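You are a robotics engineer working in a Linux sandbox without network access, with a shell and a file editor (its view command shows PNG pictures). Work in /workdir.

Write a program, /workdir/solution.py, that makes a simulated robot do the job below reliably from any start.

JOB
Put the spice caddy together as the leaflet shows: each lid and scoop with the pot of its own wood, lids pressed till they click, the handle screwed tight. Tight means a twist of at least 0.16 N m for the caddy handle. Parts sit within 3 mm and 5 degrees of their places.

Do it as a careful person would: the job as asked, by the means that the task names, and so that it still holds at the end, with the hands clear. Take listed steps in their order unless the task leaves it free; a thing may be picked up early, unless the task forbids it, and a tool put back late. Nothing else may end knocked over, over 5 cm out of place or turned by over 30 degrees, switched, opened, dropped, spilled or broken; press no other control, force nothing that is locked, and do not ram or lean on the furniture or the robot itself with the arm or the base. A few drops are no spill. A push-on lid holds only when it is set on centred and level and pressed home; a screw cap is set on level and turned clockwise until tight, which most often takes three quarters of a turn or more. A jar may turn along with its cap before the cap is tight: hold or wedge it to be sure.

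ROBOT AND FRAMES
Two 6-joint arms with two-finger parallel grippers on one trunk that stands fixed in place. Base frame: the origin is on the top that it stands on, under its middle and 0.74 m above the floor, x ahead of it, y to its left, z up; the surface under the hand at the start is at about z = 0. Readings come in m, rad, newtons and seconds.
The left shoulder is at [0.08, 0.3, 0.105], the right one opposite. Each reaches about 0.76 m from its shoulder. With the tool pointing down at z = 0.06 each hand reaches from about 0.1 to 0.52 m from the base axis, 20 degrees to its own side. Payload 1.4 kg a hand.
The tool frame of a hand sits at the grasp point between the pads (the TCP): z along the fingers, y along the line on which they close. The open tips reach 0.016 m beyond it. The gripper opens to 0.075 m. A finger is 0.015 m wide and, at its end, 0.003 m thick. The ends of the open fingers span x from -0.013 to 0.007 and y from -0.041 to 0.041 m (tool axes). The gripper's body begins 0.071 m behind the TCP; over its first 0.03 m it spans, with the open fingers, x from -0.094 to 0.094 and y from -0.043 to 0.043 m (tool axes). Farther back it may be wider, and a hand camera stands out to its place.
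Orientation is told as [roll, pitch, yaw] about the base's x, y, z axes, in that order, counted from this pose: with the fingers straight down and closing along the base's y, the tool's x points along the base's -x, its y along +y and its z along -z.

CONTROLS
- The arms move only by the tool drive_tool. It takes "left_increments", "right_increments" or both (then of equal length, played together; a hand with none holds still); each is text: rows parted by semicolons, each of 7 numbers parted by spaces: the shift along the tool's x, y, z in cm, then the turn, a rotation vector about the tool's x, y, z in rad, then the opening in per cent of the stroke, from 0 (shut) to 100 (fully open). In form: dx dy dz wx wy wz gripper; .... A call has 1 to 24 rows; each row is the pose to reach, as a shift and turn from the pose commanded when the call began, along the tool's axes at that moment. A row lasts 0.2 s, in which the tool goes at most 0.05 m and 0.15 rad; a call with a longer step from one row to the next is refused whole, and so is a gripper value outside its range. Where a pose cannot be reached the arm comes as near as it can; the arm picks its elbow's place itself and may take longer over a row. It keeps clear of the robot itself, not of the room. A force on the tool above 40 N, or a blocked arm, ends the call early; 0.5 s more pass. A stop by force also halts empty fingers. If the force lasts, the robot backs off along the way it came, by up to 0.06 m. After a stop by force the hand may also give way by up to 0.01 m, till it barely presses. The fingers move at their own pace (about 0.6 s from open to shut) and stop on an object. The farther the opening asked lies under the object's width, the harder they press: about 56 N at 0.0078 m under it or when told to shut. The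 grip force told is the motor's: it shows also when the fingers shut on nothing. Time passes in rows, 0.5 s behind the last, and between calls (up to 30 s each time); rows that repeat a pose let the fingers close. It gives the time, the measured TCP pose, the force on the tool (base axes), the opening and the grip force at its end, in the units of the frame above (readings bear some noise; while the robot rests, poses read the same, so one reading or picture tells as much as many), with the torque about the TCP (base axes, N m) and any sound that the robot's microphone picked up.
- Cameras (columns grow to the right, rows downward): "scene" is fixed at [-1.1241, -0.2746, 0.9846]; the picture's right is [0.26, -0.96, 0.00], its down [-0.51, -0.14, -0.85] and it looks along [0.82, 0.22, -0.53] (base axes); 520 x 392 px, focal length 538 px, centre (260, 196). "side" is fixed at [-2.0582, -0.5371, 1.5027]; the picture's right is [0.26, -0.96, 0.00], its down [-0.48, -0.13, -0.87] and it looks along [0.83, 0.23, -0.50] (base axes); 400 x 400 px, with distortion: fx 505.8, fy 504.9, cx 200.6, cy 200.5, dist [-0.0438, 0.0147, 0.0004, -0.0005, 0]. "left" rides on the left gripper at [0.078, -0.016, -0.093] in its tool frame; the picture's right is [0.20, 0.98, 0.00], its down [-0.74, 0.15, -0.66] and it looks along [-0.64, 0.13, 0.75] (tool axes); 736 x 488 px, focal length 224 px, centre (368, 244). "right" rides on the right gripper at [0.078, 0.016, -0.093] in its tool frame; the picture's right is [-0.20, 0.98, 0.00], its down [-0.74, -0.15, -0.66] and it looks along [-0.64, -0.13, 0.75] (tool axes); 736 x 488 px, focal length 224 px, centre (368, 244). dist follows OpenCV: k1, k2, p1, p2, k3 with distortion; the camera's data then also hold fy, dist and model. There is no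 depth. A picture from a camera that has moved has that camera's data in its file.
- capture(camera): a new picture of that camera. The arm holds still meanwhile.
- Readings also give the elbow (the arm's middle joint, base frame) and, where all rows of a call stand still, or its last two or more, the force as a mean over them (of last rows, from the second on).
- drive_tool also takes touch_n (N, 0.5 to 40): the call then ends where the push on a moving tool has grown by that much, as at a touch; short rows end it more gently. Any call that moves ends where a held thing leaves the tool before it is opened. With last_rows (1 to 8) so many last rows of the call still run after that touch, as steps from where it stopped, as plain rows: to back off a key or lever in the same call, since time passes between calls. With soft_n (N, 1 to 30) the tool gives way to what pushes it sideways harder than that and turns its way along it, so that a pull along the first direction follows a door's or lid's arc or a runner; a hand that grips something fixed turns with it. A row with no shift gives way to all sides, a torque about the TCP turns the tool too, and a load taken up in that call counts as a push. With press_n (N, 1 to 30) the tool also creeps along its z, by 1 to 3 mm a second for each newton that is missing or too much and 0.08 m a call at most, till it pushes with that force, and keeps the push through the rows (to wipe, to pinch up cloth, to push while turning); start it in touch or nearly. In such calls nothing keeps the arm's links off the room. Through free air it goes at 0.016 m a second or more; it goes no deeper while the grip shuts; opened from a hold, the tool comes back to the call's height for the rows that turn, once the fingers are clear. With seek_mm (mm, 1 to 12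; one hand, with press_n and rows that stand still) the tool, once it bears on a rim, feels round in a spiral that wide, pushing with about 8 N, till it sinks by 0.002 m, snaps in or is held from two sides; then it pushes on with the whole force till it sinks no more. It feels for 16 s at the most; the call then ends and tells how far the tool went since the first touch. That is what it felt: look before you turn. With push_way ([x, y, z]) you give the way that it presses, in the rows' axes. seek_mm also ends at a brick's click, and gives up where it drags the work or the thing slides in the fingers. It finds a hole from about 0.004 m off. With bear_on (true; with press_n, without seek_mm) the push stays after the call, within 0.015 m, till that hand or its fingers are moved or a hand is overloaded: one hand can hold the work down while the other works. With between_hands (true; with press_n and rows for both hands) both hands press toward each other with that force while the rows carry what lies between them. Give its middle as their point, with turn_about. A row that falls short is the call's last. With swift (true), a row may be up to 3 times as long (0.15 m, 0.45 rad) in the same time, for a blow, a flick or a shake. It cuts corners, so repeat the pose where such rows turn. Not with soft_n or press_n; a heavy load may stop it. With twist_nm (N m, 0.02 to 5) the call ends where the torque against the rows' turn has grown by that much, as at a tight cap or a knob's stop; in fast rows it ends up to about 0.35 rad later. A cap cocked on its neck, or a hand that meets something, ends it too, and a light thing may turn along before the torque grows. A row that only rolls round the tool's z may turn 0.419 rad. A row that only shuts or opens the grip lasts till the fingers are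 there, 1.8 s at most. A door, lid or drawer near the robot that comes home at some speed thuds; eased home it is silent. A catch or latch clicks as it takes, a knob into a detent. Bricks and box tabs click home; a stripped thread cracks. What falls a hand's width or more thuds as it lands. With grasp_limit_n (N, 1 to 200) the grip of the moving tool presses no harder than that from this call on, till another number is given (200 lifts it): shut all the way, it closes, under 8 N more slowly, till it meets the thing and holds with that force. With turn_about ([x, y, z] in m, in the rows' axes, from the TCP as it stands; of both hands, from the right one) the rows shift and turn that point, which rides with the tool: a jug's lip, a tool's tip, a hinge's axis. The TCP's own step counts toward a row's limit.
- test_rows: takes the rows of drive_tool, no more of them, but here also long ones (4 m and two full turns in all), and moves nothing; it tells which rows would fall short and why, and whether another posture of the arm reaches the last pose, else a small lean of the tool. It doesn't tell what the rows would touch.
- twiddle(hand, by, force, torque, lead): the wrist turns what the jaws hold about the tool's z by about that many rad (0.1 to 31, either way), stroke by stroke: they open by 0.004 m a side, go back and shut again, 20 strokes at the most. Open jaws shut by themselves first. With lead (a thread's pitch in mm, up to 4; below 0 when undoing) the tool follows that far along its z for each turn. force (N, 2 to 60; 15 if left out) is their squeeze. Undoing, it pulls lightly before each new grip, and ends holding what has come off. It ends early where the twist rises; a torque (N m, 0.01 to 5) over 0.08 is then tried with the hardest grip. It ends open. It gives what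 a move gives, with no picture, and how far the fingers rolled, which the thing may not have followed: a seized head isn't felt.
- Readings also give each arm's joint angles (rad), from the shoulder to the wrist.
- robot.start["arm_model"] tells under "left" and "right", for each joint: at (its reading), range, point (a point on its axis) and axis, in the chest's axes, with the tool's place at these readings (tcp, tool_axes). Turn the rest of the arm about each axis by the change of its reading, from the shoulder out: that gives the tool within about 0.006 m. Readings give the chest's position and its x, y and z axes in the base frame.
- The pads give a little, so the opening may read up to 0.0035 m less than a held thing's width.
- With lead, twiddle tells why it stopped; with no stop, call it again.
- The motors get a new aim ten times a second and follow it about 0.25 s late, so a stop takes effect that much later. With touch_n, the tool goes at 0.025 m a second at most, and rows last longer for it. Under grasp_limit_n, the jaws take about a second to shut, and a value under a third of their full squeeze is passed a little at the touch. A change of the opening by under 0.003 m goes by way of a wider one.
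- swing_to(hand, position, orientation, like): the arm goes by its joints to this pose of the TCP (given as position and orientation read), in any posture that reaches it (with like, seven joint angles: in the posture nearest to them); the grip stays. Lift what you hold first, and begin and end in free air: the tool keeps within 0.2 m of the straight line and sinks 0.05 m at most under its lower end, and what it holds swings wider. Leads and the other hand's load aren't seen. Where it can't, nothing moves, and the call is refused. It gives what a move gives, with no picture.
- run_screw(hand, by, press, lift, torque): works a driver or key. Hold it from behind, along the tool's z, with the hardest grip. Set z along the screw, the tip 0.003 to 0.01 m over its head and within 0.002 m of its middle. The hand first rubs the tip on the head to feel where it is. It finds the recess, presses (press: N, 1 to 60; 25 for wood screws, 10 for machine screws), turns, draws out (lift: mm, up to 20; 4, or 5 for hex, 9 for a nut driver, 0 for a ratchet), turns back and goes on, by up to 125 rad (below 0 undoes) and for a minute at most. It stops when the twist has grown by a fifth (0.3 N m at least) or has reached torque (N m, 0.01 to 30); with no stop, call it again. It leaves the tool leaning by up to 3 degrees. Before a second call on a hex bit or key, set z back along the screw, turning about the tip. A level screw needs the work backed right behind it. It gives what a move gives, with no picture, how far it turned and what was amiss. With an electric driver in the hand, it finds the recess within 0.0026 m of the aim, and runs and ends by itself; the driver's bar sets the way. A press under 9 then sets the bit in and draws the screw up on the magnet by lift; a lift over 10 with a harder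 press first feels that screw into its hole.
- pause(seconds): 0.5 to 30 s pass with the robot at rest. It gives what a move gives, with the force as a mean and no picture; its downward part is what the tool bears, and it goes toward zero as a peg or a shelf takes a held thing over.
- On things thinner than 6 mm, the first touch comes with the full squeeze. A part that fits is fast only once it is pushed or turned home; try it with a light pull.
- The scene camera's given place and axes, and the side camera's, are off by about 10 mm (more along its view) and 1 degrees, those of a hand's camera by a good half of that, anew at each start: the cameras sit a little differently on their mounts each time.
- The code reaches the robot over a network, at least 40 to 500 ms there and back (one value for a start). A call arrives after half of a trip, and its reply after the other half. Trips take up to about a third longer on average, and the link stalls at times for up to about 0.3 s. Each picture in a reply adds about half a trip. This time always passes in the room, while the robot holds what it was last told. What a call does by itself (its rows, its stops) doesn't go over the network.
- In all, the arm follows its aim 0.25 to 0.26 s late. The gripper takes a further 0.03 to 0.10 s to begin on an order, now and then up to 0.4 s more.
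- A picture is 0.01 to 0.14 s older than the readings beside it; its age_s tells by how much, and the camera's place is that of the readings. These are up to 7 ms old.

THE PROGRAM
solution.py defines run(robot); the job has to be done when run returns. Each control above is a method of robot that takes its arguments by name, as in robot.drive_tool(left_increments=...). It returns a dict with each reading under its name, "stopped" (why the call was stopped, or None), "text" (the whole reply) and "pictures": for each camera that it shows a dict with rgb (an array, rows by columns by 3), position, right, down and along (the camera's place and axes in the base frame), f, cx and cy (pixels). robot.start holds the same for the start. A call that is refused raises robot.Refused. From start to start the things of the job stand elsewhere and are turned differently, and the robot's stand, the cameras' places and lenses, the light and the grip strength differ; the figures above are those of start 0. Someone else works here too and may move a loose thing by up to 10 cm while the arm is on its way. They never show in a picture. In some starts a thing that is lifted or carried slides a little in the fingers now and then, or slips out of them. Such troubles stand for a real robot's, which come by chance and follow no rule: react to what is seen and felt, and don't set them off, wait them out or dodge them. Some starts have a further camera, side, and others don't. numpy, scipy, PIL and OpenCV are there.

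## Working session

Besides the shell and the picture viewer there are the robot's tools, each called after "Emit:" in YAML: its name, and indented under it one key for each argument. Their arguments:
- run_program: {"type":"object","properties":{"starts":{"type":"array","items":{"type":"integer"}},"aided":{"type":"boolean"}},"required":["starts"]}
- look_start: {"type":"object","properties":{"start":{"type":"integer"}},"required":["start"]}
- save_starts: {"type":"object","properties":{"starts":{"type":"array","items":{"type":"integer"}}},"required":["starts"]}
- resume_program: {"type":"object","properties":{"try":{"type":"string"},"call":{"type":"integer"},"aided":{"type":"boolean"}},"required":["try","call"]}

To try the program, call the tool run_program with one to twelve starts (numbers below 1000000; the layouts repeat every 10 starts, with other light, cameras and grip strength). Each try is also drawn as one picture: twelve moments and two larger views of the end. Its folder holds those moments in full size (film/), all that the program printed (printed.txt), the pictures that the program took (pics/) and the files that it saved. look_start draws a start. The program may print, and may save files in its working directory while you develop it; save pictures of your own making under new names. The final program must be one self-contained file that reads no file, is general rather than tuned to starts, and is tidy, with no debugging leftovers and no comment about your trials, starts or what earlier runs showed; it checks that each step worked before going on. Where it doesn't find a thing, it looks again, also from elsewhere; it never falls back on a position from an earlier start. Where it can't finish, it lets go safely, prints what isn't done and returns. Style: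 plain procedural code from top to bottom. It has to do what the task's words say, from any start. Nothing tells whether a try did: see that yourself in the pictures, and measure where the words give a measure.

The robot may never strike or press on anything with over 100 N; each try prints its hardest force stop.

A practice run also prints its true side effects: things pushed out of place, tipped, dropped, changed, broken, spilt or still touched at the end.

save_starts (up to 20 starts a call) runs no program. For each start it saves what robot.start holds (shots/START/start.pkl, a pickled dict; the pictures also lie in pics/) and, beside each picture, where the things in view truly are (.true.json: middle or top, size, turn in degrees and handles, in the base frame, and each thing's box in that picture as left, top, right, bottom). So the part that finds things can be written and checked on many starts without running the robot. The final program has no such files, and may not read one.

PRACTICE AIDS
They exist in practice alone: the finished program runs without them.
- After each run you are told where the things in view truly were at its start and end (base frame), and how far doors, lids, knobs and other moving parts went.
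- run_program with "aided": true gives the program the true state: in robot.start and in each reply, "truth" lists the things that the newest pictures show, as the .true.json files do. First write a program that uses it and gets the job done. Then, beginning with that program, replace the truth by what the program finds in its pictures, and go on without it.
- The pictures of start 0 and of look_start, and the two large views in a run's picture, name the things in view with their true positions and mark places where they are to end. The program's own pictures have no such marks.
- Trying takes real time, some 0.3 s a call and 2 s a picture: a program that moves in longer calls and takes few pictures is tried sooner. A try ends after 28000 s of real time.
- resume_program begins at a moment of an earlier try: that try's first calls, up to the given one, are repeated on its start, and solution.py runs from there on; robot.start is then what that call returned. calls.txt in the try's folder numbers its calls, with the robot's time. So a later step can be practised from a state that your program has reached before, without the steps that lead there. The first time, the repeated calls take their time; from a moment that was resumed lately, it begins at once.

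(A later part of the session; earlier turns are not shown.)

```bash
cd /workdir; wc -l src/*; ls dev; ls; cat src/00_head.txt src/10_frames.py src/20_shapes.py src/25_things.py
```

```text
    7 src/00_head.txt
   86 src/10_frames.py
   81 src/20_shapes.py
   88 src/25_things.py
   77 src/30_arm.py
  138 src/40_fit.py
  189 src/50_belief.py
  273 src/60_find.py
  246 src/70_move.py
  155 src/75_look.py
  118 src/80_grasp.py
  199 src/90_job.py
  229 src/95_run.py
 1886 total
__pycache__
a.txt
acc.py
b.txt
bench.py
board0.pkl
build.py
bundle.py
cal0.py
cal1.pkl
cal1.py
cal2.py
cal3.py
check.py
col0.py
core.py
data.py
devrun.py
drops.py
e.py
ed.py
ep.py
fing0.py
fing1.py
fit0.py
fr0.py
fr1.py
fr2.py
grips.py
job20.pkl
job21.pkl
job22.pkl
job23.pkl
job24.pkl
job25.pkl
job26.pkl
job27.pkl
job28.pkl
job29.pkl
kin0.py
lay2.py
layouts.py
lib.py
map.py
meas0.py
mkbench.py
mkjobs.py
moved.py
n.sh
obs20.pkl
obs21.pkl
obs22.pkl
obs23.pkl
obs24.pkl
obs25.pkl
obs26.pkl
obs27.pkl
obs28.pkl
obs29.pkl
ov.py
p.out
pics.py
plan0.py
prof.py
rec.py
rel.py
replay.py
safe1.py
sb.py
shape2.py
shape3.py
shape4.py
shapefit.py
show.py
src_bak1
src_bak2
surv.py
surv2.py
sv.py
t1.py
t2.py
t3.py
t4.py
t5.py
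t6.py
t7.py
view.py
wrap.sh
dev
pics
runs
shots
solution.py
src
start0
"""Puts the spice caddy together: the handle screwed on, then the pots, their lids and the scoops.

The hand cameras survey the table, and the known shapes of the things are fitted to the edges in
the pictures. The same fits tell how far the arms' readings are off. Each part is looked at again
before it is taken, in the fingers, over its place and after it is let go; a step that does not
work out is tried anew.
"""
from contextlib import suppress
from itertools import product
from types import SimpleNamespace

import cv2
import numpy as np
from scipy.spatial import ConvexHull
from scipy.spatial.distance import cdist
from scipy.spatial.transform import Rotation

MM = 0.001
DEG = np.pi / 180
UP = np.array([0.0, 0.0, 1.0])
inv = np.linalg.inv
norm = np.linalg.norm


# ---------------------------------------------------------------- poses as 4 x 4 matrices

def shift(x=0.0, y=0.0, z=0.0):
    pose = np.tile(np.eye(4), np.broadcast(x, y, z).shape + (1, 1))
    pose[..., 0, 3], pose[..., 1, 3], pose[..., 2, 3] = x, y, z
    return pose


def raised(pose, rise):
    return shift(z=rise) @ pose


def turn(axis, angle):
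    """The turn about "x", "y" or "z"; an array of angles gives an array of poses."""
    i, j = {"x": (1, 2), "y": (2, 0), "z": (0, 1)}[axis]
    pose = np.tile(np.eye(4), np.shape(angle) + (1, 1))
    pose[..., i, i] = pose[..., j, j] = np.cos(angle)
    pose[..., j, i], pose[..., i, j] = np.sin(angle), -np.sin(angle)
    return pose


def to_pose(vector):
    """The pose of a shift and a rotation vector."""
    pose = shift(*vector[:3])
    pose[:3, :3] = cv2.Rodrigues(np.array(vector[3:], float))[0]
    return pose


def to_vector(pose):
    return np.r_[pose[:3, 3], Rotation.from_matrix(pose[:3, :3]).as_rotvec()]


def adjoint(pose):
    """Takes a small shift and turn from the pose's own axes into those it is given in."""
    axes = pose[:3, :3]
    return np.block([[axes, np.cross(pose[:3, 3], axes.T).T], [np.zeros((3, 3)), axes]])


def doubt(across, up, tilt, spin):
    """The covariance of a pose."""
    return np.diag(np.square([across, across, up, tilt, tilt, spin]))


def apply(pose, points):
    return np.asarray(points) @ pose[:3, :3].T + pose[:3, 3]


def unit(vectors):
    return vectors / np.maximum(norm(vectors, axis=-1, keepdims=True), 1e-12)


def dot(a, b):
    return np.sum(a * b, axis=-1)


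def yaw_of(pose):
    return np.arctan2(pose[1, 0], pose[0, 0])


def tilt_of(pose):
    return np.arccos(np.clip(pose[2, 2], -1, 1))


def subdivide(line, step):
    """The corners of a line with points put in between, at most step apart."""
    line = np.array(line, float)
    pieces = [np.linspace(a, b, max(1, int(np.ceil(norm(b - a) / step))), endpoint=False)
              for a, b in zip(line, line[1:])]
    return np.vstack(pieces + [line[-1:]])


# ---------------------------------------------------------------- the shapes of things
# A shape has edges to fit to pictures, convex pieces that hide what lies behind them, and
# blocks (x, y, z, half length, half width, rounding, half height) to keep clear of.

OUTER, INNER = 1, -1


def edge_set(start, end, face, other, rim=0):
    """Edges between two faces. A rim shows as a step from a lit face to a shaded one."""
    count = len(start)
    return {"at": (start + end) / 2, "along": end - start, "face": np.broadcast_to(face, (count, 3)),
            "other": np.broadcast_to(other, (count, 3)), "rim": np.full(count, rim)}


def skin_edges(rings):
    """The convex edges of a skin laid over a stack of closed rings."""
    ahead = np.roll(rings, -1, axis=1)
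    normal = unit(np.cross(ahead[1:] - rings[:-1], rings[1:] - ahead[:-1]))
    middle = (rings[1:] + rings[:-1] + ahead[1:] + ahead[:-1]) / 4
    sets = []
    for group in ((rings[1:-1], ahead[1:-1], normal[:-1], normal[1:], middle[1:]),
                  (rings[:-1], rings[1:], np.roll(normal, 1, axis=1), normal, middle)):
        start, end, face, other, beyond = (part.reshape(-1, 3) for part in group)
        keep = (dot(face, unit(beyond - start)) < -1e-3) & (norm(end - start, axis=1) > 1e-5)
        sets.append(edge_set(start[keep], end[keep], face[keep], other[keep]))
    return sets


def rim_edges(ring, side):
    """The rim of a level face, counter-clockwise: round the face (OUTER) or a hollow in it (INNER)."""
    ahead = np.roll(ring, -1, axis=0)
    return edge_set(ring, ahead, UP, unit(np.cross(ahead - ring, UP)) * side, side)


def convex(points):
    hull = ConvexHull(np.reshape(points, (-1, 3)))
    points = hull.points[hull.vertices]
    middle = (points.min(axis=0) + points.max(axis=0)) / 2
    return {"points": points, "planes": np.unique(hull.equations.round(6), axis=0),
            "middle": middle, "radius": norm(points - middle, axis=1).max()}


def shape(edge_sets, pieces, blocks, **more):
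    edges = {key: np.concatenate([edges[key] for edges in edge_sets]) for key in edge_sets[0]}
    return dict(more, edges=edges, pieces=[convex(piece) for piece in pieces], blocks=np.array(blocks, float) * MM)


def circle(radius, z, x=0.0, y=0.0, count=60):
    angle = np.arange(count) * 2 * np.pi / count
    return np.c_[x + radius * np.cos(angle), y + radius * np.sin(angle), np.full(count, z)] * MM


def oblong(half_x, half_y, z, x=0.0, y=0.0, rounding=0.0, step=5.0):
    arc = np.linspace(0, np.pi / 2, 5 if rounding else 1)
    corners = [(x + sx * (half_x - rounding) + rounding * np.cos(a + k * np.pi / 2),
                y + sy * (half_y - rounding) + rounding * np.sin(a + k * np.pi / 2), z)
               for k, (sx, sy) in enumerate([(1, 1), (-1, 1), (-1, -1), (1, -1)]) for a in arc]
    return subdivide(corners + corners[:1], step)[:-1] * MM


def capped(rings):
    """A stack of rings with both its ends closed."""
    rings = np.array(rings)
    ends = rings.mean(axis=1, keepdims=True).repeat(rings.shape[1], axis=1)
    return np.concatenate([ends[:1], rings, ends[-1:]])


def lathe(outline, x=0.0, y=0.0, count=60):
    """The rings of a (radius, height) outline."""
    return np.array([circle(r, z, x, y, count) for r, z in subdivide(outline, 3.0)])


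def turned_shape(sections, rims=(), **more):
    """A part made on a lathe, from the outlines of its convex sections."""
    outline = list(dict.fromkeys(point for section in sections for point in section))
    pieces = [[circle(r, z, count=24) for r, z in section] for section in sections]
    blocks = [(0, 0, (s[0][1] + s[-1][1]) / 2, 0, 0, max(r for r, z in s), (s[-1][1] - s[0][1]) / 2)
              for s in sections]
    return shape(skin_edges(capped(lathe(outline))) + list(rims), pieces, blocks, round=True, **more)


def pot_shape(r):
    return turned_shape([[(r - 1.5, 0), (r, 1.5), (r, 49.7), (r - 0.3, 50)]],
                        [rim_edges(circle(r - 5.1, 50), INNER)], kind="pot")


def lid_shape(r):
    return turned_shape([[(r - 5.2, 0), (r - 5, 4.5)], [(r - 0.5, 4.5), (r, 5), (r, 10.7), (r - 2, 12.7)],
                         [(6.8, 12.7), (6.8, 19.3)], [(6.8, 19.3), (9.2, 22.1), (9.2, 30), (6.7, 32)]], kind="lid")


def handle_shape():
    return turned_shape([[(12.4, 0), (13, 0.6), (13, 17.3), (7.9, 29.6)], [(7.9, 29.6), (7.4, 74.9)],
                         [(7.4, 74.9), (9.9, 83.3)], [(9.9, 83.3), (16, 90.2), (16, 104.3), (14.5, 106.9), (5.8, 112)]],
                        kind="handle")


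def scoop_shape():
    cuts = subdivide([(-34.5, 2.6, 2.2, 8.1), (-33.7, 5, 1.1, 9.2), (-31, 8.4, 0.6, 9.7), (-26, 9, 0.6, 10.3),
                      (-20, 8.1, 0.6, 11), (-12, 6.3, 0.7, 12), (-4, 5.2, 0.5, 13), (1, 5.6, 0.4, 13.7),
                      (5, 8, 0.3, 14.2), (10, 12.1, 2.9, 14), (15, 14.2, 7.2, 14)], 2.5)
    stem = np.array([oblong(half, (top - foot) / 2, x, y=(top + foot) / 2, rounding=1.2, step=99)[:, [2, 0, 1]]
                     for x, half, foot, top in cuts])
    bowl = lathe([(4.6, 0), (8.5, 2), (11.2, 5), (14.2, 10), (15, 12), (15, 13.5), (13.7, 14)], 19.5, count=48)
    bowl_edges = [{key: value[edges["at"][:, 0] > 8 * MM] for key, value in edges.items()}
                  for edges in skin_edges(capped(bowl))]
    rims = [rim_edges(circle(12, 14, 19.5, count=36), INNER), rim_edges(circle(4.5, 10.2, PEG_X, count=16), INNER)]
    pieces = [stem[cuts[:, 0] <= -4], stem[(cuts[:, 0] >= -4) & (cuts[:, 0] <= 2)], stem[cuts[:, 0] >= 1], bowl[:, ::2]]
    blocks = [(-24.5, 0, 5.5, 1, 0, 9, 5.5), (-7, 0, 6.5, 10, 0, 6, 6.5), (19.5, 0, 7, 0, 0, 15, 7)]
    return shape(skin_edges(capped(stem)[:-1]) + bowl_edges + rims, pieces, blocks, round=False, kind="scoop")


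def board_shape():
    slab = capped([oblong(125, 84.6, z, rounding=11.8) for z in (1.1, BOARD_TOP)])
    edges, pieces = skin_edges(slab) + [rim_edges(slab[2], OUTER)], [slab]
    blocks = [(0, 0, SLOT_FLOOR / 2, 113, 72.6, 12, SLOT_FLOOR / 2), (0, 22.1, 10, 125, 62.5, 0, 10), (0, -79.7, 10, 120, 4.9, 0, 10),
              *[(x, SLOT_Y, 10, 3.7, 17.3, 0, 10) for x in (-120, -40, 40, 120)], (0, STUD_Y, 27, 0, 0, 4, 7)]
    for radius, x in WOODS.values():
        peg = capped(lathe([(2.4, BOARD_TOP), (2.4, 28.6), (1.4, 30)], x + PEG_X, SLOT_Y, 12))
        edges += skin_edges(peg) + [rim_edges(circle(radius + 0.6, BOARD_TOP, x, SOCKET_Y), INNER),
                                    rim_edges(oblong(36.3, 17.3, BOARD_TOP, x, SLOT_Y), INNER)]
        pieces.append(peg)
        blocks.append((x + PEG_X, SLOT_Y, 25, 0, 0, 2.4, 5))
    pieces.append(lathe([(4, BOARD_TOP), (4, 34)], 0, STUD_Y, 12))
    return shape(edges, pieces, blocks, round=False, kind="board")


def rest_shape():
    rails = [capped([oblong(105, 6.5, z, y=y) for z in (0.5, 14)]) for y in (-19, 19)]
    bars = [[oblong(6, 13, z, x) for z in (0, 7)] for x in (-95, 95)]
    blocks = [(0, y, 7, 105, 6.5, 0, 7) for y in (-19, 19)] + [(x, 0, 3.5, 6, 13, 0, 3.5) for x in (-95, 95)]
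    return shape(skin_edges(rails[0]) + skin_edges(rails[1]), rails + bars, blocks, round=False, kind="rest")


def leaflet_shape():
    """A card that leans back from its front edge, with a foot behind it."""
    slope = np.linspace((-95, 0), (59.5, 260.3), 27)
    card = np.array([oblong(212, 1, z, y=y, step=15) for y, z in slope])
    blocks = [(0, (y + 90) / 2, z + 10, 212, (96 - y) / 2, 0, 10) for y, z in slope[::2]]
    return shape(skin_edges(capped(card)), [card], blocks, round=False, kind="leaflet")


def fingers_shape(opening):
    """The fingers in the tool's frame, and the gripper's body as far as it hides things."""
    cuts = subdivide([(-40, 5.9, -55.8, 2.7, 19.3), (-11.7, 5.9, -29.9, 0.9, 7.5), (3.7, 5.8, -16, 0, 4.9),
                      (15.5, 5.7, -5, 0, 2.8)], 3.0)
    edges, pieces = [], [[oblong(53, 64, z, -41) for z in (-55, -75)], [oblong(55, 45, z, -41) for z in (-75, -150)]]
    for side in (1, -1):
        rings = np.array([[(front, inner, z), (front, outer, z), (rear, min(outer, inner + 3), z), (rear, inner, z)]
                          for z, front, rear, inner, outer in np.vstack([[-62, 5.9, -76, 4, 28.5], cuts])])
        rings = (rings[:, ::side] * MM + [0, opening / 2, 0]) * [1, side, 1]
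        edges += skin_edges(capped(rings[1:])[1:])
        pieces += [rings[rings[:, 0, 2] < -11 * MM], rings[rings[:, 0, 2] > -12 * MM]]
    return shape(edges, pieces, [], round=False, kind="fingers")


BOARD_TOP, SLOT_FLOOR, SOCKET_Y, STUD_Y, SLOT_Y, PEG_X = 20.0, 17.3, 46.3, -7.5, -57.6, -24.5
WOODS = {"ash": (28.0, -80.0), "cherry": (25.5, 0.0), "walnut": (23.0, 80.0)}

# The parts in the leaflet's order, with their places in the board's frame.
SHAPES = {"handle": handle_shape()}
PLACES = {"handle": shift(0, STUD_Y * MM, BOARD_TOP * MM)}
for kind, make, y, z in (("pot", pot_shape, SOCKET_Y, 12), ("lid", lid_shape, SOCKET_Y, 55.5),
                         ("scoop", lambda radius: scoop_shape(), SLOT_Y, SLOT_FLOOR)):
    for wood, (radius, x) in WOODS.items():
        SHAPES[f"{wood} {kind}"], PLACES[f"{wood} {kind}"] = make(radius), shift(x * MM, y * MM, z * MM)
SHAPES.update(board=board_shape(), rest=rest_shape(), leaflet=leaflet_shape())
```

```bash
cd /workdir; cat src/30_arm.py src/40_fit.py
```

```text
# ---------------------------------------------------------------- the arms
# The six joints of an arm: base, shoulder, elbow, wrist pitch, wrist yaw and roll.

SIDES = {"left": 1, "right": -1}
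UPPER_ARM, FOREARM, FOREARM_BEND, WRIST = 0.264, np.hypot(0.245, 0.06), np.arctan2(0.06, 0.245), 0.074
LOWEST = np.array([-2.583, -1.536, 0.035, -1.536, 0.035, -2.059])
HIGHEST = np.array([3.019, 2.059, 3.054, 1.536, 3.107, 2.059])
DOWN = turn("y", np.pi)
TOOL = DOWN @ shift(0.044, 0, 0.1664)
STROKE = 75 * MM
NUDGES = np.vstack([np.zeros(6), 1e-5 * np.eye(6)])


def other_hand(hand):
    return "left" if hand == "right" else "right"


def arm_base(hand):
    return np.array([0.06, 0.3 * SIDES[hand], 0.105])


def links(hand, joints):
    """The poses of upper arm, forearm, wrist and tool at these joint angles."""
    side, q = SIDES[hand], np.moveaxis(np.asarray(joints, float), -1, 0)
    upper = shift(*arm_base(hand)) @ turn("z", -side * q[0]) @ shift(0.02) @ turn("y", q[1])
    fore = upper @ shift(z=UPPER_ARM) @ turn("y", q[2] - FOREARM_BEND)
    wrist = fore @ shift(z=FOREARM) @ turn("y", q[3] + FOREARM_BEND - np.pi)
    tool = wrist @ shift(z=-WRIST) @ turn("x", side * (q[4] - np.pi / 2)) @ turn("z", side * q[5]) @ TOOL
    return upper, fore, wrist, tool


def tool_at(hand, joints):
    return links(hand, joints)[3]


def levers_of(poses):
    """How a pose shifts and turns with each joint, from the poses that NUDGES of the joints give."""
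    origin = shift(*poses[0, :3, 3])
    return np.array([to_vector(inv(origin) @ pose @ inv(poses[0]) @ origin) for pose in poses[1:]]).T / NUDGES.max()


def joints_for(hand, tool):
    """The joint angles that bring the tool to these poses; not a number beyond the arm's length."""
    side, flange = SIDES[hand], tool @ inv(TOOL)
    x, y, z = np.moveaxis(flange[..., :3, 3] - arm_base(hand), -1, 0)
    bearing = np.arctan2(y, x)
    local = turn("z", -bearing) @ flange
    pitch = np.arctan2(local[..., 0, 2], local[..., 2, 2])
    yaw = np.arcsin(np.clip(-local[..., 1, 2], -1, 1))
    roll = np.arctan2(local[..., 1, 0], local[..., 1, 1])
    out, up = np.hypot(x, y) - 0.02 + WRIST * np.sin(pitch), z + WRIST * np.cos(pitch)
    cosine = (out ** 2 + up ** 2 - UPPER_ARM ** 2 - FOREARM ** 2) / (2 * UPPER_ARM * FOREARM)
    bend = np.arccos(np.where(np.abs(cosine) <= 1, cosine, np.nan))
    shoulder = np.arctan2(out, up) - np.arctan2(FOREARM * np.sin(bend), UPPER_ARM + FOREARM * np.cos(bend))
    elbow = bend + FOREARM_BEND
    return np.stack([-side * bearing, shoulder, elbow, pitch + np.pi - shoulder - elbow,
                     side * yaw + np.pi / 2, side * roll], axis=-1)


def leeway(joints):
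    """How far the joints are from their limits and the elbow from being straight."""
    lowest = np.maximum(LOWEST, [-9, -9, FOREARM_BEND + 0.15, -9, 0.3, -9])
    highest = np.minimum(HIGHEST, [9, 9, 9, 9, np.pi - 0.3, 9])
    return np.nan_to_num(np.minimum(joints - lowest, highest - joints).min(axis=-1), nan=-1.0)


def facing(heading, pitch):
    """The tool pointing down, turned to a heading, its fingers then pitched forward."""
    return turn("z", heading) @ turn("y", -np.asarray(pitch)) @ DOWN


def read_pose(reply, hand):
    pose = shift(*reply[hand + "_position"])
    pose[:3, :3] = Rotation.from_euler("xyz", reply[hand + "_orientation"]).as_matrix()
    return pose @ DOWN


# ---------------------------------------------------------------- fitting shapes to a picture

def project(view, points):
    """The pixels of points given in the camera's frame."""
    return points[..., :2] / np.maximum(points[..., 2:], 1e-3) * view["f"] + view["centre"]


def inside_picture(view, pixels, border=4):
    height, width = view["rgb"].shape[:2]
    return ((pixels >= border) & (pixels <= np.array([width, height]) - 1 - border)).all(axis=-1)


def sample(image, pixels):
    pixels = pixels.astype(np.float32)
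    return cv2.remap(image, pixels[..., 0], pixels[..., 1], cv2.INTER_CUBIC, borderMode=cv2.BORDER_REPLICATE)


def hidden(points, form, pose, swell):
    """Which points, in the camera's frame, lie behind a shape swollen by so much."""
    back = inv(pose)
    start, eye = apply(back, points), back[:3, 3]
    rays = unit(start - eye)
    result = np.zeros(len(points), bool)
    for piece in form["pieces"]:
        middle = piece["middle"] - eye
        near = middle @ middle - (rays @ middle) ** 2 < (piece["radius"] + 2 * abs(swell)) ** 2
        if near.any():
            normals, offsets = piece["planes"][:, :3], piece["planes"][:, 3] - swell
            here, there = start[near] @ normals.T + offsets, normals @ eye + offsets
            crossing = here / np.where(np.abs(here - there) < 1e-12, 1e-12, here - there)
            enter = np.where(here > 0, np.where(there > 0, 2.0, crossing), 0.0).max(axis=1)
            result[near] |= enter < np.where(there > 0, crossing, 1.0).min(axis=1)
    return result


def visible_edges(view, form, pose, others):
    """The edges of a shape at a pose in the camera's frame that the camera sees past the others."""
    edges = form["edges"]
    ray = unit(inv(pose)[:3, 3] - edges["at"])
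    first, second = dot(edges["face"], ray), dot(edges["other"], ray)
    lit = (edges["rim"] != 0) & (first > 0.15) & ((second > 0.15) | (edges["rim"] == INNER) & (second < 0))
    index = np.nonzero(lit | (edges["rim"] == 0) & ((first > 0) != (second > 0)))[0]
    points = apply(pose, edges["at"][index])
    keep = inside_picture(view, project(view, points)) & (points[:, 2] > 0.02)
    beyond = 2 if form["round"] else 1  # a turned part's edges don't show against the part itself
    keep[keep] = ~hidden(points[keep] * beyond, form, pose, -0.5 * MM) | lit[index][keep]
    for other, other_pose, swell in others:
        keep[keep] = ~hidden(points[keep], other, other_pose, swell)
    index, points = index[keep], points[keep]
    lit, face, other = lit[index], edges["face"][index], edges["other"][index]
    plane = np.cross(edges["along"][index], ray[index])
    plane *= np.sign(dot(plane, np.where(lit[:, None], other, face + other)))[:, None]
    pixels = project(view, points)
    length = norm(project(view, points + edges["along"][index] @ pose[:3, :3].T) - pixels, axis=1)
    return {"index": index, "at": edges["at"][index], "pixels": pixels, "lit": lit,
            "outward": unit((plane @ pose[:3, :3].T)[:, :2]), "weight": np.minimum(length / 3, 1)}


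def find_steps(view, edges, reach):
    """For each edge, how far outward the picture's step in colour lies, and how strong it is."""
    offsets = np.arange(-reach - 1.5, reach + 1.6, 0.5)
    across = edges["pixels"][:, None] + offsets[:, None] * edges["outward"][:, None]
    along = (edges["outward"][:, ::-1] * [1, -1])[:, None]
    colours = sum(sample(view["rgb"], across + k * along) for k in (-1, 0, 1)) / 3
    inner = unit(colours[:, :2].sum(axis=1))
    change = colours[:, -2:].sum(axis=1) - colours[:, :2].sum(axis=1)
    shading = 0.95 if reach > 2 else 0.75  # a step in brightness alone may be mere shading
    change = unit(change - shading * dot(change, inner)[:, None] * inner)
    change[edges["lit"]] = -unit(np.ones(3))
    slope = dot(colours[:, 2:] - colours[:, :-2], change[:, None])
    peak = (slope[:, 1:-1] >= slope[:, :-2]) & (slope[:, 1:-1] >= slope[:, 2:])
    near = np.exp(-0.5 * (offsets[2:-2] / reach) ** 2)
    best = np.argmax(slope[:, 1:-1] * peak * near, axis=1)
    rows = np.arange(len(best))
    before, top, after = (slope[rows, best + k] for k in range(3))
    fine = np.clip(0.25 * (before - after) / np.minimum(before - 2 * top + after, -1e-6), -0.25, 0.25)
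    return offsets[best + 2] + fine, np.maximum(top, 0) * peak[rows, best]


def fit(view, form, guess, spread, others=(), reaches=(8, 5, 3, 2, 2), start=None):
    """Moves a shape from a guess at its pose in the camera's frame onto the picture's edges.

    spread is the guess's covariance. Gives the pose, the number and the share of its visible
    edges that the picture bears out, and the curvature and the pull of their misses.
    """
    pose, prior = guess if start is None else start, inv(spread)
    for reach in reaches:
        edges = visible_edges(view, form, pose, others)
        if edges["weight"].sum() < 8:
            return {"pose": guess, "support": 0.0, "count": 0.0}
        offset, strength = find_steps(view, edges, reach)
        found = edges["pixels"] + offset[:, None] * edges["outward"]
        trust = edges["weight"] * np.clip((strength - 2) / 8, 0, 1) / max(1.0, reach / 4) ** 2
        step = np.zeros(6)
        for _ in range(4):
            pose = pose @ to_pose(step)
            points = apply(pose, edges["at"])
            miss = dot(found - project(view, points), edges["outward"])
            slopes = np.c_[edges["outward"], -dot(edges["outward"], points[:, :2]) / points[:, 2]]
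            slopes = (slopes * view["f"] / points[:, 2:]) @ pose[:3, :3]
            slopes = np.c_[slopes, np.cross(edges["at"], slopes)]
            weight = trust / (1 + (miss / (0.3 * reach)) ** 2)
            curvature, pull = slopes.T @ (slopes * weight[:, None]), slopes.T @ (weight * miss)
            drift = to_vector(inv(guess) @ pose)
            step = np.linalg.solve(curvature + prior, pull - prior @ drift)
    tolerance = 0.6 + 0.25 * MM * view["f"] / points[:, 2]
    count = edges["weight"] @ ((np.abs(miss) < tolerance) & (strength > 3))
    return {"pose": pose, "support": count / edges["weight"].sum(), "count": count,
            "curvature": curvature, "pull": pull, "strain": np.sqrt(drift @ prior @ drift)}


def fit_widely(view, form, guess, spread, others=()):
    """The best of fits from several starts, as far apart as the guess's doubt asks for."""
    best = fit(view, form, guess, spread, others)
    if best["support"] < 0.85:
        sideways = np.c_[np.eye(2), -guess[:2, 3] / guess[2, 3]] @ guess[:3, :3] @ np.eye(3, 6)
        steps = spread @ sideways.T @ inv(np.linalg.cholesky(sideways @ spread @ sideways.T)).T
        for angle in np.arange(6) * np.pi / 3:
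            start = guess @ to_pose(steps @ [1.6 * np.cos(angle), 1.6 * np.sin(angle)])
            other = fit(view, form, guess, spread, others, (12, 8, 5, 3, 2, 2), start)
            if other["count"] * other["support"] > best["count"] * best["support"]:
                best = other
            if best["support"] > 0.85:
                break
    return best


def silhouette(view, form, pose):
    """The pixels that a shape covers."""
    mask = np.zeros(view["rgb"].shape[:2], np.uint8)
    for piece in form["pieces"]:
        points = apply(pose, piece["points"])
        if (points[:, 2] > 0.01).any():
            corners = np.clip(project(view, points), -2e4, 2e4) * 16
            cv2.fillConvexPoly(mask, cv2.convexHull(corners.astype(np.int32)), 1, cv2.LINE_8, 4)
    return mask > 0
```

```bash
cd /workdir; cat src/50_belief.py src/60_find.py
```

```text
# ---------------------------------------------------------------- what is known, and how well
# One Kalman filter holds each arm's joint offsets, the pose of its base, the slack by which its
# tool is off besides, and the poses of the things.

THINGS = ["board", "leaflet", "rest", *PLACES]
STATES = {name: slice(6 * k, 6 * k + 6) for k, name in
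          enumerate([hand + part for hand in SIDES for part in ("", " base", " slack")] + THINGS)}
OFFSET_DOUBT = np.diag(np.square(np.array([0.6, 0.6, 0.6, 2.5, 1.8, 2.5]) * DEG))
BASE_DOUBT = np.diag(np.square([9 * MM, 3 * MM, 4 * MM, 0.3 * DEG, 0.3 * DEG, 0.3 * DEG]))
BASE_ERROR = shift(z=-3 * MM) @ turn("y", -1 * DEG)
SLACK_DOUBT = doubt(2.5 * MM, 3.5 * MM, 0.5 * DEG, 0.4 * DEG)
SLACK_JITTER = doubt(0.5 * MM, 0.5 * MM, 0.15 * DEG, 0.15 * DEG)
SHAPE_DOUBT = doubt(0.15 * MM, 0.15 * MM, 0.1 * DEG, 0.1 * DEG)


def nominal_mount(hand):
    """The hand camera's pose in the tool's frame, as drawn."""
    side = SIDES[hand]
    mount = shift(0.0774, -0.016 * side, -0.0939)
    mount[:3, :3] = np.array([[0.2028 * side, 0.9792, 0], [-0.7386, 0.153 * side, -0.6565],
                              [-0.6429, 0.1331 * side, 0.7543]]).T
    return to_pose(to_vector(mount))


def new_job(robot):
    job = SimpleNamespace(robot=robot, reply=robot.start, doubt=np.zeros((6 * len(STATES),) * 2),
                          offsets={}, mounts={}, table_colour={}, openings={}, joints={}, leads={}, attended={},
                          poses={}, lost={}, held={}, fitted=[], fast=[], unsure=set(), heard=[], detours=[], tried=[],
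                          viewpoints=[], rounds=0, random=np.random.default_rng(0))
    for hand in SIDES:
        job.offsets[hand], job.mounts[hand] = np.zeros(6), nominal_mount(hand)
        job.openings[hand], job.leads[hand] = STROKE, np.zeros(6)
        job.joints[hand] = job.attended[hand] = joints_for(hand, read_pose(robot.start, hand))
        job.doubt[STATES[hand], STATES[hand]] = OFFSET_DOUBT
        believe(job, hand + " base", shift(*arm_base(hand)) @ BASE_ERROR, BASE_DOUBT)
        believe(job, hand + " slack", np.eye(4), SLACK_DOUBT)
    return job


def own_axes(name, pose):
    """Takes a small move into a thing's own axes. How a round part is turned about its axis neither shows nor matters."""
    return adjoint(pose) * np.c_[[1, 1, 1, 1, 1, not (name in SHAPES and SHAPES[name]["round"])]]


def believe(job, name, pose, spread, on=None):
    """Starts afresh with a thing at a pose, perhaps on another thing; its spread is given in level axes."""
    turned, state = own_axes(name, inv(pose) @ shift(*pose[:3, 3])), STATES[name]
    job.poses[name] = pose
    job.doubt[state, :] = job.doubt[:, state] = 0
    if on:
        lever = adjoint(inv(pose) @ job.poses[on])
        job.doubt[state, :] = lever @ job.doubt[STATES[on], :]
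        job.doubt[:, state] = job.doubt[:, STATES[on]] @ lever.T
    job.doubt[state, state] += turned @ spread @ turned.T
    for part in job.fitted if name == "board" else []:
        believe(job, part, pose @ PLACES[part], doubt(0.7 * MM, 0.5 * MM, 0.7 * DEG, 2 * DEG), name)


def forget(job, name):
    """Drops a thing from what is known, but for keeping clear of where it was. The parts fitted to the board go with it."""
    for gone in [name] + (job.fitted if name == "board" else []):
        if gone in job.poses:
            job.lost[gone] = job.poses.pop(gone)


def loosen(job, name, spread):
    """Allows for a thing having moved. The parts fitted to the board move with it."""
    slopes = np.zeros((len(job.doubt), 6))
    for moved in [name] + (job.fitted if name == "board" else []):
        slopes[STATES[moved]] = own_axes(moved, inv(job.poses[moved]) @ shift(*job.poses[name][:3, 3]))
    job.doubt = job.doubt + slopes @ spread @ slopes.T


def true_tool(job, hand, joints=None):
    """Where the tool truly is at these joint readings, or now."""
    joints = job.joints[hand] if joints is None else joints
    base = job.poses[hand + " base"] @ shift(*-arm_base(hand))
    return base @ tool_at(hand, joints + job.offsets[hand]) @ job.poses[hand + " slack"]


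def joints_to_reach(job, hand, tool):
    """The joint readings at which the tool truly is at these poses."""
    base = job.poses[hand + " base"] @ shift(*-arm_base(hand))
    return joints_for(hand, inv(base) @ tool @ inv(job.poses[hand + " slack"])) - job.offsets[hand]


def camera_of(job, view):
    return true_tool(job, view["hand"], view["joints"]) @ job.mounts[view["hand"]]


def expect(job, view, name):
    """A thing's pose in the camera's frame, and how that changes with the filter's states."""
    hand = view["hand"]
    tools = true_tool(job, hand, view["joints"] + NUDGES)
    lever = -adjoint(inv(job.poses[name]) @ tools[0])
    slopes = np.zeros((6, len(job.doubt)))
    slopes[:, STATES[name]], slopes[:, STATES[hand + " slack"]] = np.eye(6), lever
    slopes[:, STATES[hand + " base"]] = -adjoint(inv(job.poses[name]) @ job.poses[hand + " base"])
    slopes[:, STATES[hand]] = lever @ levers_of(inv(tools[0]) @ tools)
    return inv(tools[0] @ job.mounts[hand]) @ job.poses[name], slopes


def learn(job, view, name, seen):
    """Takes a fit of a thing into the filter."""
    taken = np.zeros(len(job.doubt))
    for _ in range(3):
        pose, slopes = expect(job, view, name)
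        spread = slopes @ job.doubt @ slopes.T + SHAPE_DOUBT
        gain = job.doubt @ slopes.T @ inv(np.eye(6) + seen["curvature"] @ spread)
        miss = to_vector(inv(seen["pose"]) @ pose) - slopes @ taken
        step = gain @ (seen["pull"] - seen["curvature"] @ miss) - taken
        for hand in SIDES:
            job.offsets[hand] = job.offsets[hand] + step[STATES[hand]]
        for other, pose in job.poses.items():
            job.poses[other] = pose @ to_pose(step[STATES[other]])
        taken += step
    job.doubt = job.doubt - gain @ seen["curvature"] @ slopes @ job.doubt
    job.doubt = (job.doubt + job.doubt.T) / 2


def standing(job):
    """The things that stand somewhere, and are known to."""
    return [name for name in THINGS if name in job.poses]


def in_hand(job, view, but=None):
    """The fingers and what they hold: shapes, their poses in the camera's frame and their margins."""
    back, held = inv(job.mounts[view["hand"]]), job.held.get(view["hand"])
    load = [(SHAPES[held["name"]], back @ held["pose"], 1.5 * MM)] if held and held["name"] != but else []
    return [(view["fingers"], back, 1.2 * MM)] + load


def in_the_way(job, view, but=None):
    """All that may hide a thing from the camera."""
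    back = inv(camera_of(job, view))
    return in_hand(job, view, but) + [(SHAPES[name], back @ job.poses[name], 0.0 if name in ("board", "rest") else 2 * MM)
                                      for name in standing(job) if name != but]


def showing(job, view, name):
    """How much of a thing's edges a picture should show."""
    pose = inv(camera_of(job, view)) @ job.poses[name]
    return visible_edges(view, SHAPES[name], pose, in_the_way(job, view, name))["weight"].sum()


def sight(job, view, name, least=0.7):
    """Looks for a thing where it is expected and learns from it. None means that it is out of view."""
    if showing(job, view, name) < 20:
        return None
    pose, slopes = expect(job, view, name)
    others = in_the_way(job, view, name)
    seen = fit_widely(view, SHAPES[name], pose, slopes @ job.doubt @ slopes.T + SHAPE_DOUBT, others)
    found = bool(seen["support"] >= least and seen["strain"] < 5)
    note("   see", name, round(seen["support"], 2), round(seen["count"]), round(seen.get("strain", 0), 1), to_vector(inv(pose) @ seen["pose"]) / [MM, MM, MM, DEG, DEG, DEG])
    if found:
        learn(job, view, name, seen)
    return found


def make_view(job, hand, picture):
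    camera = shift(*picture["position"])
    camera[:3, :3] = np.array([picture["right"], picture["down"], picture["along"]]).T
    return {"hand": hand, "rgb": picture["rgb"].astype(np.float32), "f": picture["f"],
            "centre": np.array([picture["cx"], picture["cy"]]) - 0.5,
            "joints": joints_for(hand, to_pose(to_vector(camera)) @ inv(nominal_mount(hand))),
            "fingers": fingers_shape(min(job.reply[hand + "_opening"], STROKE))}


def attend(job, view):
    """Turns to a picture: the more the arm's posture differs from the last one, the less its slack is known."""
    hand = view["hand"]
    name, change = hand + " slack", (view["joints"] - job.attended[hand]) * [0.4, 1, 1, 0.5, 0.7, 0.4]
    kept, state = np.exp(-change @ change / 2), STATES[name]
    job.poses[name], job.attended[hand] = to_pose(kept * to_vector(job.poses[name])), view["joints"]
    job.doubt[state, :] *= kept
    job.doubt[:, state] *= kept
    job.doubt[state, state] += (1 - kept ** 2) * SLACK_DOUBT + SLACK_JITTER


def measure_mount(job, hand, views):
    """Finds where the camera sits on the hand from the fingers in its pictures."""
    guess = inv(nominal_mount(hand))
    spread = adjoint(inv(guess)) @ doubt(4 * MM, 7 * MM, 0.35 * DEG, 0.35 * DEG) @ adjoint(inv(guess)).T
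    fits = sorted((fit_widely(view, view["fingers"], guess, spread) for view in views), key=lambda seen: -seen["count"])
    best = [to_vector(inv(guess) @ seen["pose"]) for seen in fits[:3]]
    job.mounts[hand] = inv(guess @ to_pose(np.median(best, axis=0)))
    return fits[0]["support"] > 0.7


# ---------------------------------------------------------------- finding things anew

CELL = 5 * MM
CELLS = np.stack(np.meshgrid(np.arange(-0.3, 1.0, CELL), np.arange(-0.6, 0.95, CELL), indexing="ij"), axis=-1)


def ground_pixels(job, view, height):
    """The pixels at which the table's cells show, raised to a height, and how well each is seen."""
    points = apply(inv(camera_of(job, view)), np.dstack([CELLS, np.full(CELLS.shape[:2], height)]))
    pixels = project(view, points)
    blind = sum(silhouette(view, form, pose) for form, pose, _ in in_hand(job, view)).astype(np.float32)
    seen = inside_picture(view, pixels) & (sample(cv2.dilate(blind, np.ones((7, 7))), pixels) < 0.5)
    return pixels, seen / dot(points, points) ** 2


def from_above(job, views, paint, height=0.0):
    """A map of the table, painted with a measure taken of each picture; zero where nothing is seen."""
    total, weights = 0.0, 1e-9
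    for view in views:
        pixels, weight = ground_pixels(job, view, height)
        total, weights = total + weight * sample(paint(job, view), pixels), weights + weight
    return (total / weights).astype(np.float32)


def measure_table_colour(job, hand, views):
    middle = (np.abs(CELLS - [0.3, 0]) < [0.2, 0.3]).all(axis=-1)
    colours = []
    for view in views:
        pixels, weight = ground_pixels(job, view, 0.0)
        colours.append(sample(view["rgb"], pixels)[middle & (weight > 0)])
    colours = np.concatenate(colours) + 4
    warmth = colours[:, 0] / colours[:, 2]
    job.table_colour[hand] = np.median(colours[warmth <= np.median(warmth)], axis=0)


def tints(job, view):
    """How much lighter, warmer and redder than the table each pixel is."""
    if "tints" not in view:
        colours = np.log((cv2.GaussianBlur(view["rgb"], (0, 0), 0.7) + 4) / job.table_colour[view["hand"]])
        red, green, blue = np.moveaxis(colours.astype(np.float32), -1, 0)
        view["tints"] = green, red - blue, red - green
    return view["tints"]


def ramp(values, low, high):
    return np.clip((values - low) / (high - low), 0, 1)


def woodenness(job, view):
    return 2 * ramp(tints(job, view)[1], 0.3, 0.5) - 1


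def oakness(job, view):
    light, warm, _ = tints(job, view)
    return 2 * ramp(warm, 0.55, 0.8) * ramp(light, -0.7, -0.4) - 1


def tableness(job, view):
    light, warm, red = tints(job, view)
    return 2 * ramp(np.abs(warm), 0.25, 0.15) * ramp(np.abs(red), 0.16, 0.1) * ramp(np.abs(light + 0.2), 0.75, 0.6) - 1


def paperness(job, view):
    light, warm, _ = tints(job, view)
    return ramp(light, 0.15, 0.4) * ramp(warm, 0.65, 0.5) * ramp(warm, 0.1, 0.2) - np.maximum(tableness(job, view), 0)


def match_flat(chart, patches, yaws, count):
    """The poses at which a pattern of oblongs (x, y, half length, half width, worth) suits a map best."""
    x, y = np.meshgrid(*[np.arange(-55, 56) * CELL] * 2, indexing="ij")
    scores = []
    for yaw in yaws:
        u, v = x * np.cos(yaw) + y * np.sin(yaw), y * np.cos(yaw) - x * np.sin(yaw)
        pattern = sum(worth * ramp(np.abs(u - px), a + CELL / 2, a - CELL / 2) * ramp(np.abs(v - py), b + CELL / 2, b - CELL / 2)
                      for px, py, a, b, worth in np.array(patches) * [MM, MM, MM, MM, 1])
        scores.append(cv2.filter2D(chart, -1, pattern.astype(np.float32), borderType=cv2.BORDER_CONSTANT))
    scores, which, poses = np.max(scores, axis=0), np.argmax(scores, axis=0), []
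    for _ in range(count):
        cell = np.unravel_index(np.argmax(scores), scores.shape)
        poses.append(shift(*CELLS[cell]) @ turn("z", yaws[which[cell]]))
        scores[norm(CELLS - CELLS[cell], axis=-1) < 0.05] = -np.inf
    return poses


def adopt(job, views, name, poses, spread, least=0.7):
    """Tries a thing at several poses, and keeps the one that the pictures bear out best."""
    trials = []
    for pose in poses:
        believe(job, name, pose, spread)
        for view in views:
            guess, slopes = expect(job, view, name)
            seen = fit(view, SHAPES[name], guess, slopes @ job.doubt @ slopes.T + SHAPE_DOUBT,
                       in_the_way(job, view, name), (16, 12, 8, 5, 3, 2, 2))
            if seen["support"] >= least:
                trials.append((seen["count"] * seen["support"] ** 4, pose, view, seen))
    for tried in [name] + (job.fitted if name == "board" else []):
        del job.poses[tried]
    if trials:
        _, pose, view, seen = max(trials, key=lambda trial: trial[0])
        believe(job, name, pose, spread)
        attend(job, view)
        learn(job, view, name, seen)
    return bool(trials)


def on_table(across, spin):
    return doubt(across, 0.3 * MM, 0.2 * DEG, spin)


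def find_board(job, views):
    chart = from_above(job, views, oakness, BOARD_TOP * MM)
    poses = match_flat(chart, [(0, 0, 125, 85, 2), (0, 0, 150, 110, -1)], np.arange(0, 180, 4) * DEG, 2)
    return adopt(job, views, "board", [pose @ turn("z", half) for pose in poses for half in (0, np.pi)],
                 on_table(0.02, 6 * DEG))


def find_table(job, views):
    """Maps the bare table, and the extent of its top."""
    job.bare = from_above(job, views, tableness) > 0.5
    _, labels, stats, _ = cv2.connectedComponentsWithStats(cv2.erode(job.bare.astype(np.uint8), np.ones((3, 3))))
    outline = cv2.convexHull(cv2.findNonZero((labels == 1 + np.argmax(stats[1:, cv2.CC_STAT_AREA])).astype(np.uint8)))
    job.table = cv2.fillConvexPoly(np.zeros(labels.shape, np.uint8), outline, 1) > 0


def cell_of(points):
    index = np.rint((np.asarray(points)[..., :2] - CELLS[0, 0]) / CELL).astype(int)
    return tuple(np.moveaxis(np.clip(index, 0, np.array(CELLS.shape[:2]) - 1), -1, 0))


def find_leaflet(job, views):
    patches = [(0, -86, 210, 10, 1), (0, -106, 210, 10, -1), (-230, -86, 20, 10, -1), (230, -86, 20, 10, -1)]
    poses = match_flat(from_above(job, views, paperness), patches, np.arange(-180, 0, 2) * DEG, 3)
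    return adopt(job, views, "leaflet", poses, doubt(0.01, 1 * MM, 0.5 * DEG, 2 * DEG), 0.6)


def find_rest(job, views):
    inland = cv2.erode(job.table.astype(np.uint8), np.ones((9, 9))) > 0
    chart = np.where(inland, from_above(job, views, unexplained, 10 * MM), -1).astype(np.float32)
    patches = [(0, y, 105, 7, 2) for y in (-19, 19)] + [(0, 0, 115, 38, -0.7)]
    return adopt(job, views, "rest", match_flat(chart, patches, np.arange(0, 180, 3) * DEG, 3), on_table(5 * MM, 2 * DEG), 0.6)


def wood_of(kind, tint):
    """The wood that has this tint in a part of this kind; a pot shows mostly its shaded side."""
    tones = {"ash": (0.45, 0.64, 0.26), "cherry": (-0.1, 1.13, 0.59), "walnut": (-0.45, 0.73, 0.39)}
    tint = np.add(tint, [0.6 if kind == "pot" else 0, 0, 0])
    return min(tones, key=lambda wood: norm((tint - tones[wood]) / [0.3, 0.12, 0.06]))


def upright_poses(name):
    """The ways in which a part may stand on a level face."""
    return turn("z", np.arange(1 if SHAPES[name]["round"] else 24) * 15 * DEG)


def unexplained(job, view):
    """How wooden each pixel is; zero where a known thing or the hand shows."""
    wood = woodenness(job, view)
    for form, pose, _ in in_the_way(job, view):
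        covered = cv2.dilate(silhouette(view, form, pose).astype(np.uint8), np.ones((5, 5))) > 0
        wood[covered & (tints(job, view)[0] < -0.25 if form.get("kind") == "rest" else True)] = 0
    return wood


def ground_under(job, view, pixels, height):
    """The points at a height that show at these pixels."""
    camera = camera_of(job, view)
    rays = np.c_[(pixels - view["centre"]) / view["f"], np.ones(len(pixels))] @ camera[:3, :3].T
    return camera[:3, 3] + rays * (height - camera[2, 3]) / np.minimum(rays[:, 2:], -1e-3)


def blobs(job, view, wood):
    """Patches of wood on the table that may be parts: their distance, their place and their pixels."""
    mask = cv2.morphologyEx((wood > 0.3).astype(np.uint8), cv2.MORPH_OPEN, np.ones((3, 3)))
    _, labels, stats, _ = cv2.connectedComponentsWithStats(mask)
    found, camera = [], camera_of(job, view)[:3, 3]
    for label in np.nonzero(stats[1:, cv2.CC_STAT_AREA] >= 40)[0] + 1:
        pixels = np.argwhere(labels == label)[:, ::-1]
        points = ground_under(job, view, pixels, 10 * MM)
        distances = norm(points - camera, axis=1)
        foot = points[distances <= np.percentile(distances, 30)].mean(axis=0)
        area = len(pixels) * (norm(foot - camera) / view["f"]) ** 2
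        if job.table[cell_of(foot)] and 1e-4 < area < 0.03:
            found.append({"distance": norm(foot - camera), "foot": foot, "pixels": pixels, "view": view})
    return found


def lay_over(job, blob, wood, form, poses):
    """Slides a shape at each of these poses over a blob; gives the poses that suit it best."""
    view, pixels = blob["view"], blob["pixels"]
    back, gap = inv(camera_of(job, view)), max(1.5, 3 * MM * view["f"] / blob["distance"])
    spots = np.stack(np.meshgrid(*[np.arange(low - 2 * gap, high + 2 * gap, max(gap, (high - low) / 25))
                                   for low, high in zip(pixels.min(axis=0), pixels.max(axis=0))]), axis=-1).reshape(-1, 2)
    middle, results = np.concatenate([piece["points"] for piece in form["pieces"]]), []
    middle = (middle.min(axis=0) + middle.max(axis=0)) / 2
    for pose in poses:
        centre = apply(pose, middle)
        moves = ground_under(job, view, np.vstack([pixels.mean(axis=0), spots]), centre[2]) - centre
        edges = visible_edges(view, form, back @ shift(*moves[0]) @ pose, ())
        use = np.nonzero(~edges["lit"])[0]
        use = use[::1 + len(use) // 70]
        if len(use) > 10:
            outline = project(view, apply(back, apply(pose, edges["at"][use]) + moves[:, None]))
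            across = gap * edges["outward"][use]
            scores = (sample(wood, outline - across) - sample(wood, outline + across)) @ edges["weight"][use]
            results.append((scores.max() / edges["weight"][use].sum() / 2, shift(*moves[np.argmax(scores)]) @ pose))
    return [pose for score, pose in sorted(results, key=lambda result: -result[0])[:3] if score > 0.3]


def near_rest(job, point, margin):
    return "rest" in job.poses and (np.abs(apply(inv(job.poses["rest"]), point)[:2]) < np.add([0.105, 0.026], margin)).all()


def rest_doubt(job, pose, across, spin):
    """The doubt of a pose on the table; a part that touches the scoop rest may lean on it."""
    return doubt(across, 4 * MM, 12 * DEG, spin) if near_rest(job, pose[:3, 3], 0.03) else on_table(across, spin)


def likely_poses(job, name, point):
    """The groups of poses in which a part may be near a point."""
    groups = [upright_poses(name)]
    if SHAPES[name]["kind"] == "scoop" and near_rest(job, point, 0.05):
        groups.append(raised(groups[0], 14 * MM))
        groups += [raised(groups[0] @ turn("x", roll * DEG), 2 * MM) for roll in (-25, 25)]
    return groups


def try_part(job, blob, wood, name):
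    """How well a part explains a blob, at the pose that does so best."""
    view, form, best = blob["view"], SHAPES[name], {"score": 0.0}
    camera, others = camera_of(job, view), in_the_way(job, view)
    for pose in [pose for group in likely_poses(job, name, blob["foot"]) for pose in lay_over(job, blob, wood, form, group)]:
        believe(job, name, pose, rest_doubt(job, pose, 0.01, 12 * DEG))
        guess, slopes = expect(job, view, name)
        seen = fit(view, form, guess, slopes @ job.doubt @ slopes.T + SHAPE_DOUBT, others, (6, 4, 3, 3, 2, 2))
        del job.poses[name]
        covered = silhouette(view, form, seen["pose"]).astype(np.uint8)
        inner = (cv2.erode(covered, np.ones((3, 3))) > 0) & (wood != 0)
        if seen["count"] < 15 or inner.sum() < 20 or seen["strain"] > 5:
            continue
        if name != "handle" and not name.startswith(wood_of(form["kind"], [np.median(tint[inner]) for tint in tints(job, view)])):
            continue
        around = cv2.dilate(covered, np.ones((9, 9))) > cv2.dilate(covered, np.ones((3, 3)))
        overlap = -room(job, carried(camera @ seen["pose"], part_balls(name)), [other for other in THINGS if other not in job.poses]).min()
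        score = (seen["support"] * np.mean(wood[inner] > 0) * (1 - np.mean(wood[around] > 0) / 2)
                 - 0.2 * ramp(overlap, 5 * MM, 10 * MM))
        if score > best["score"]:
            best = {"score": score, "name": name, "pose": pose, "seen": seen}
    return best


def find_parts(job, views, names, least):
    """Looks for these parts wherever the pictures show wood that nothing known explains; gives what stays unexplained."""
    left_over = []
    woods = [unexplained(job, view) for view in views]
    found = [dict(blob, wood=wood) for view, wood in zip(views, woods) for blob in blobs(job, view, wood)]
    for blob in sorted(found, key=lambda blob: blob["distance"]):
        missing, view = [name for name in names if name not in job.poses], blob["view"]
        wood = unexplained(job, view)
        if not missing or np.mean(wood[tuple(blob["pixels"][:, ::-1].T)] > 0) < 0.4:
            continue
        attend(job, view)
        best = max((try_part(job, blob, wood, name) for name in missing), key=lambda trial: trial["score"])
        if best["score"] >= least:
            name, pose = best["name"], best["pose"]
            believe(job, name, pose, rest_doubt(job, pose, 0.01, 12 * DEG))
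            learn(job, view, name, best["seen"])
            note("found", name, round(best["score"], 2), round(blob["distance"], 2))
        else:
            left_over.append(blob["foot"])
            note("blob", blob["foot"][:2] * 100, round(blob["distance"], 2), best.get("name"), round(best["score"], 2))
    return left_over
```

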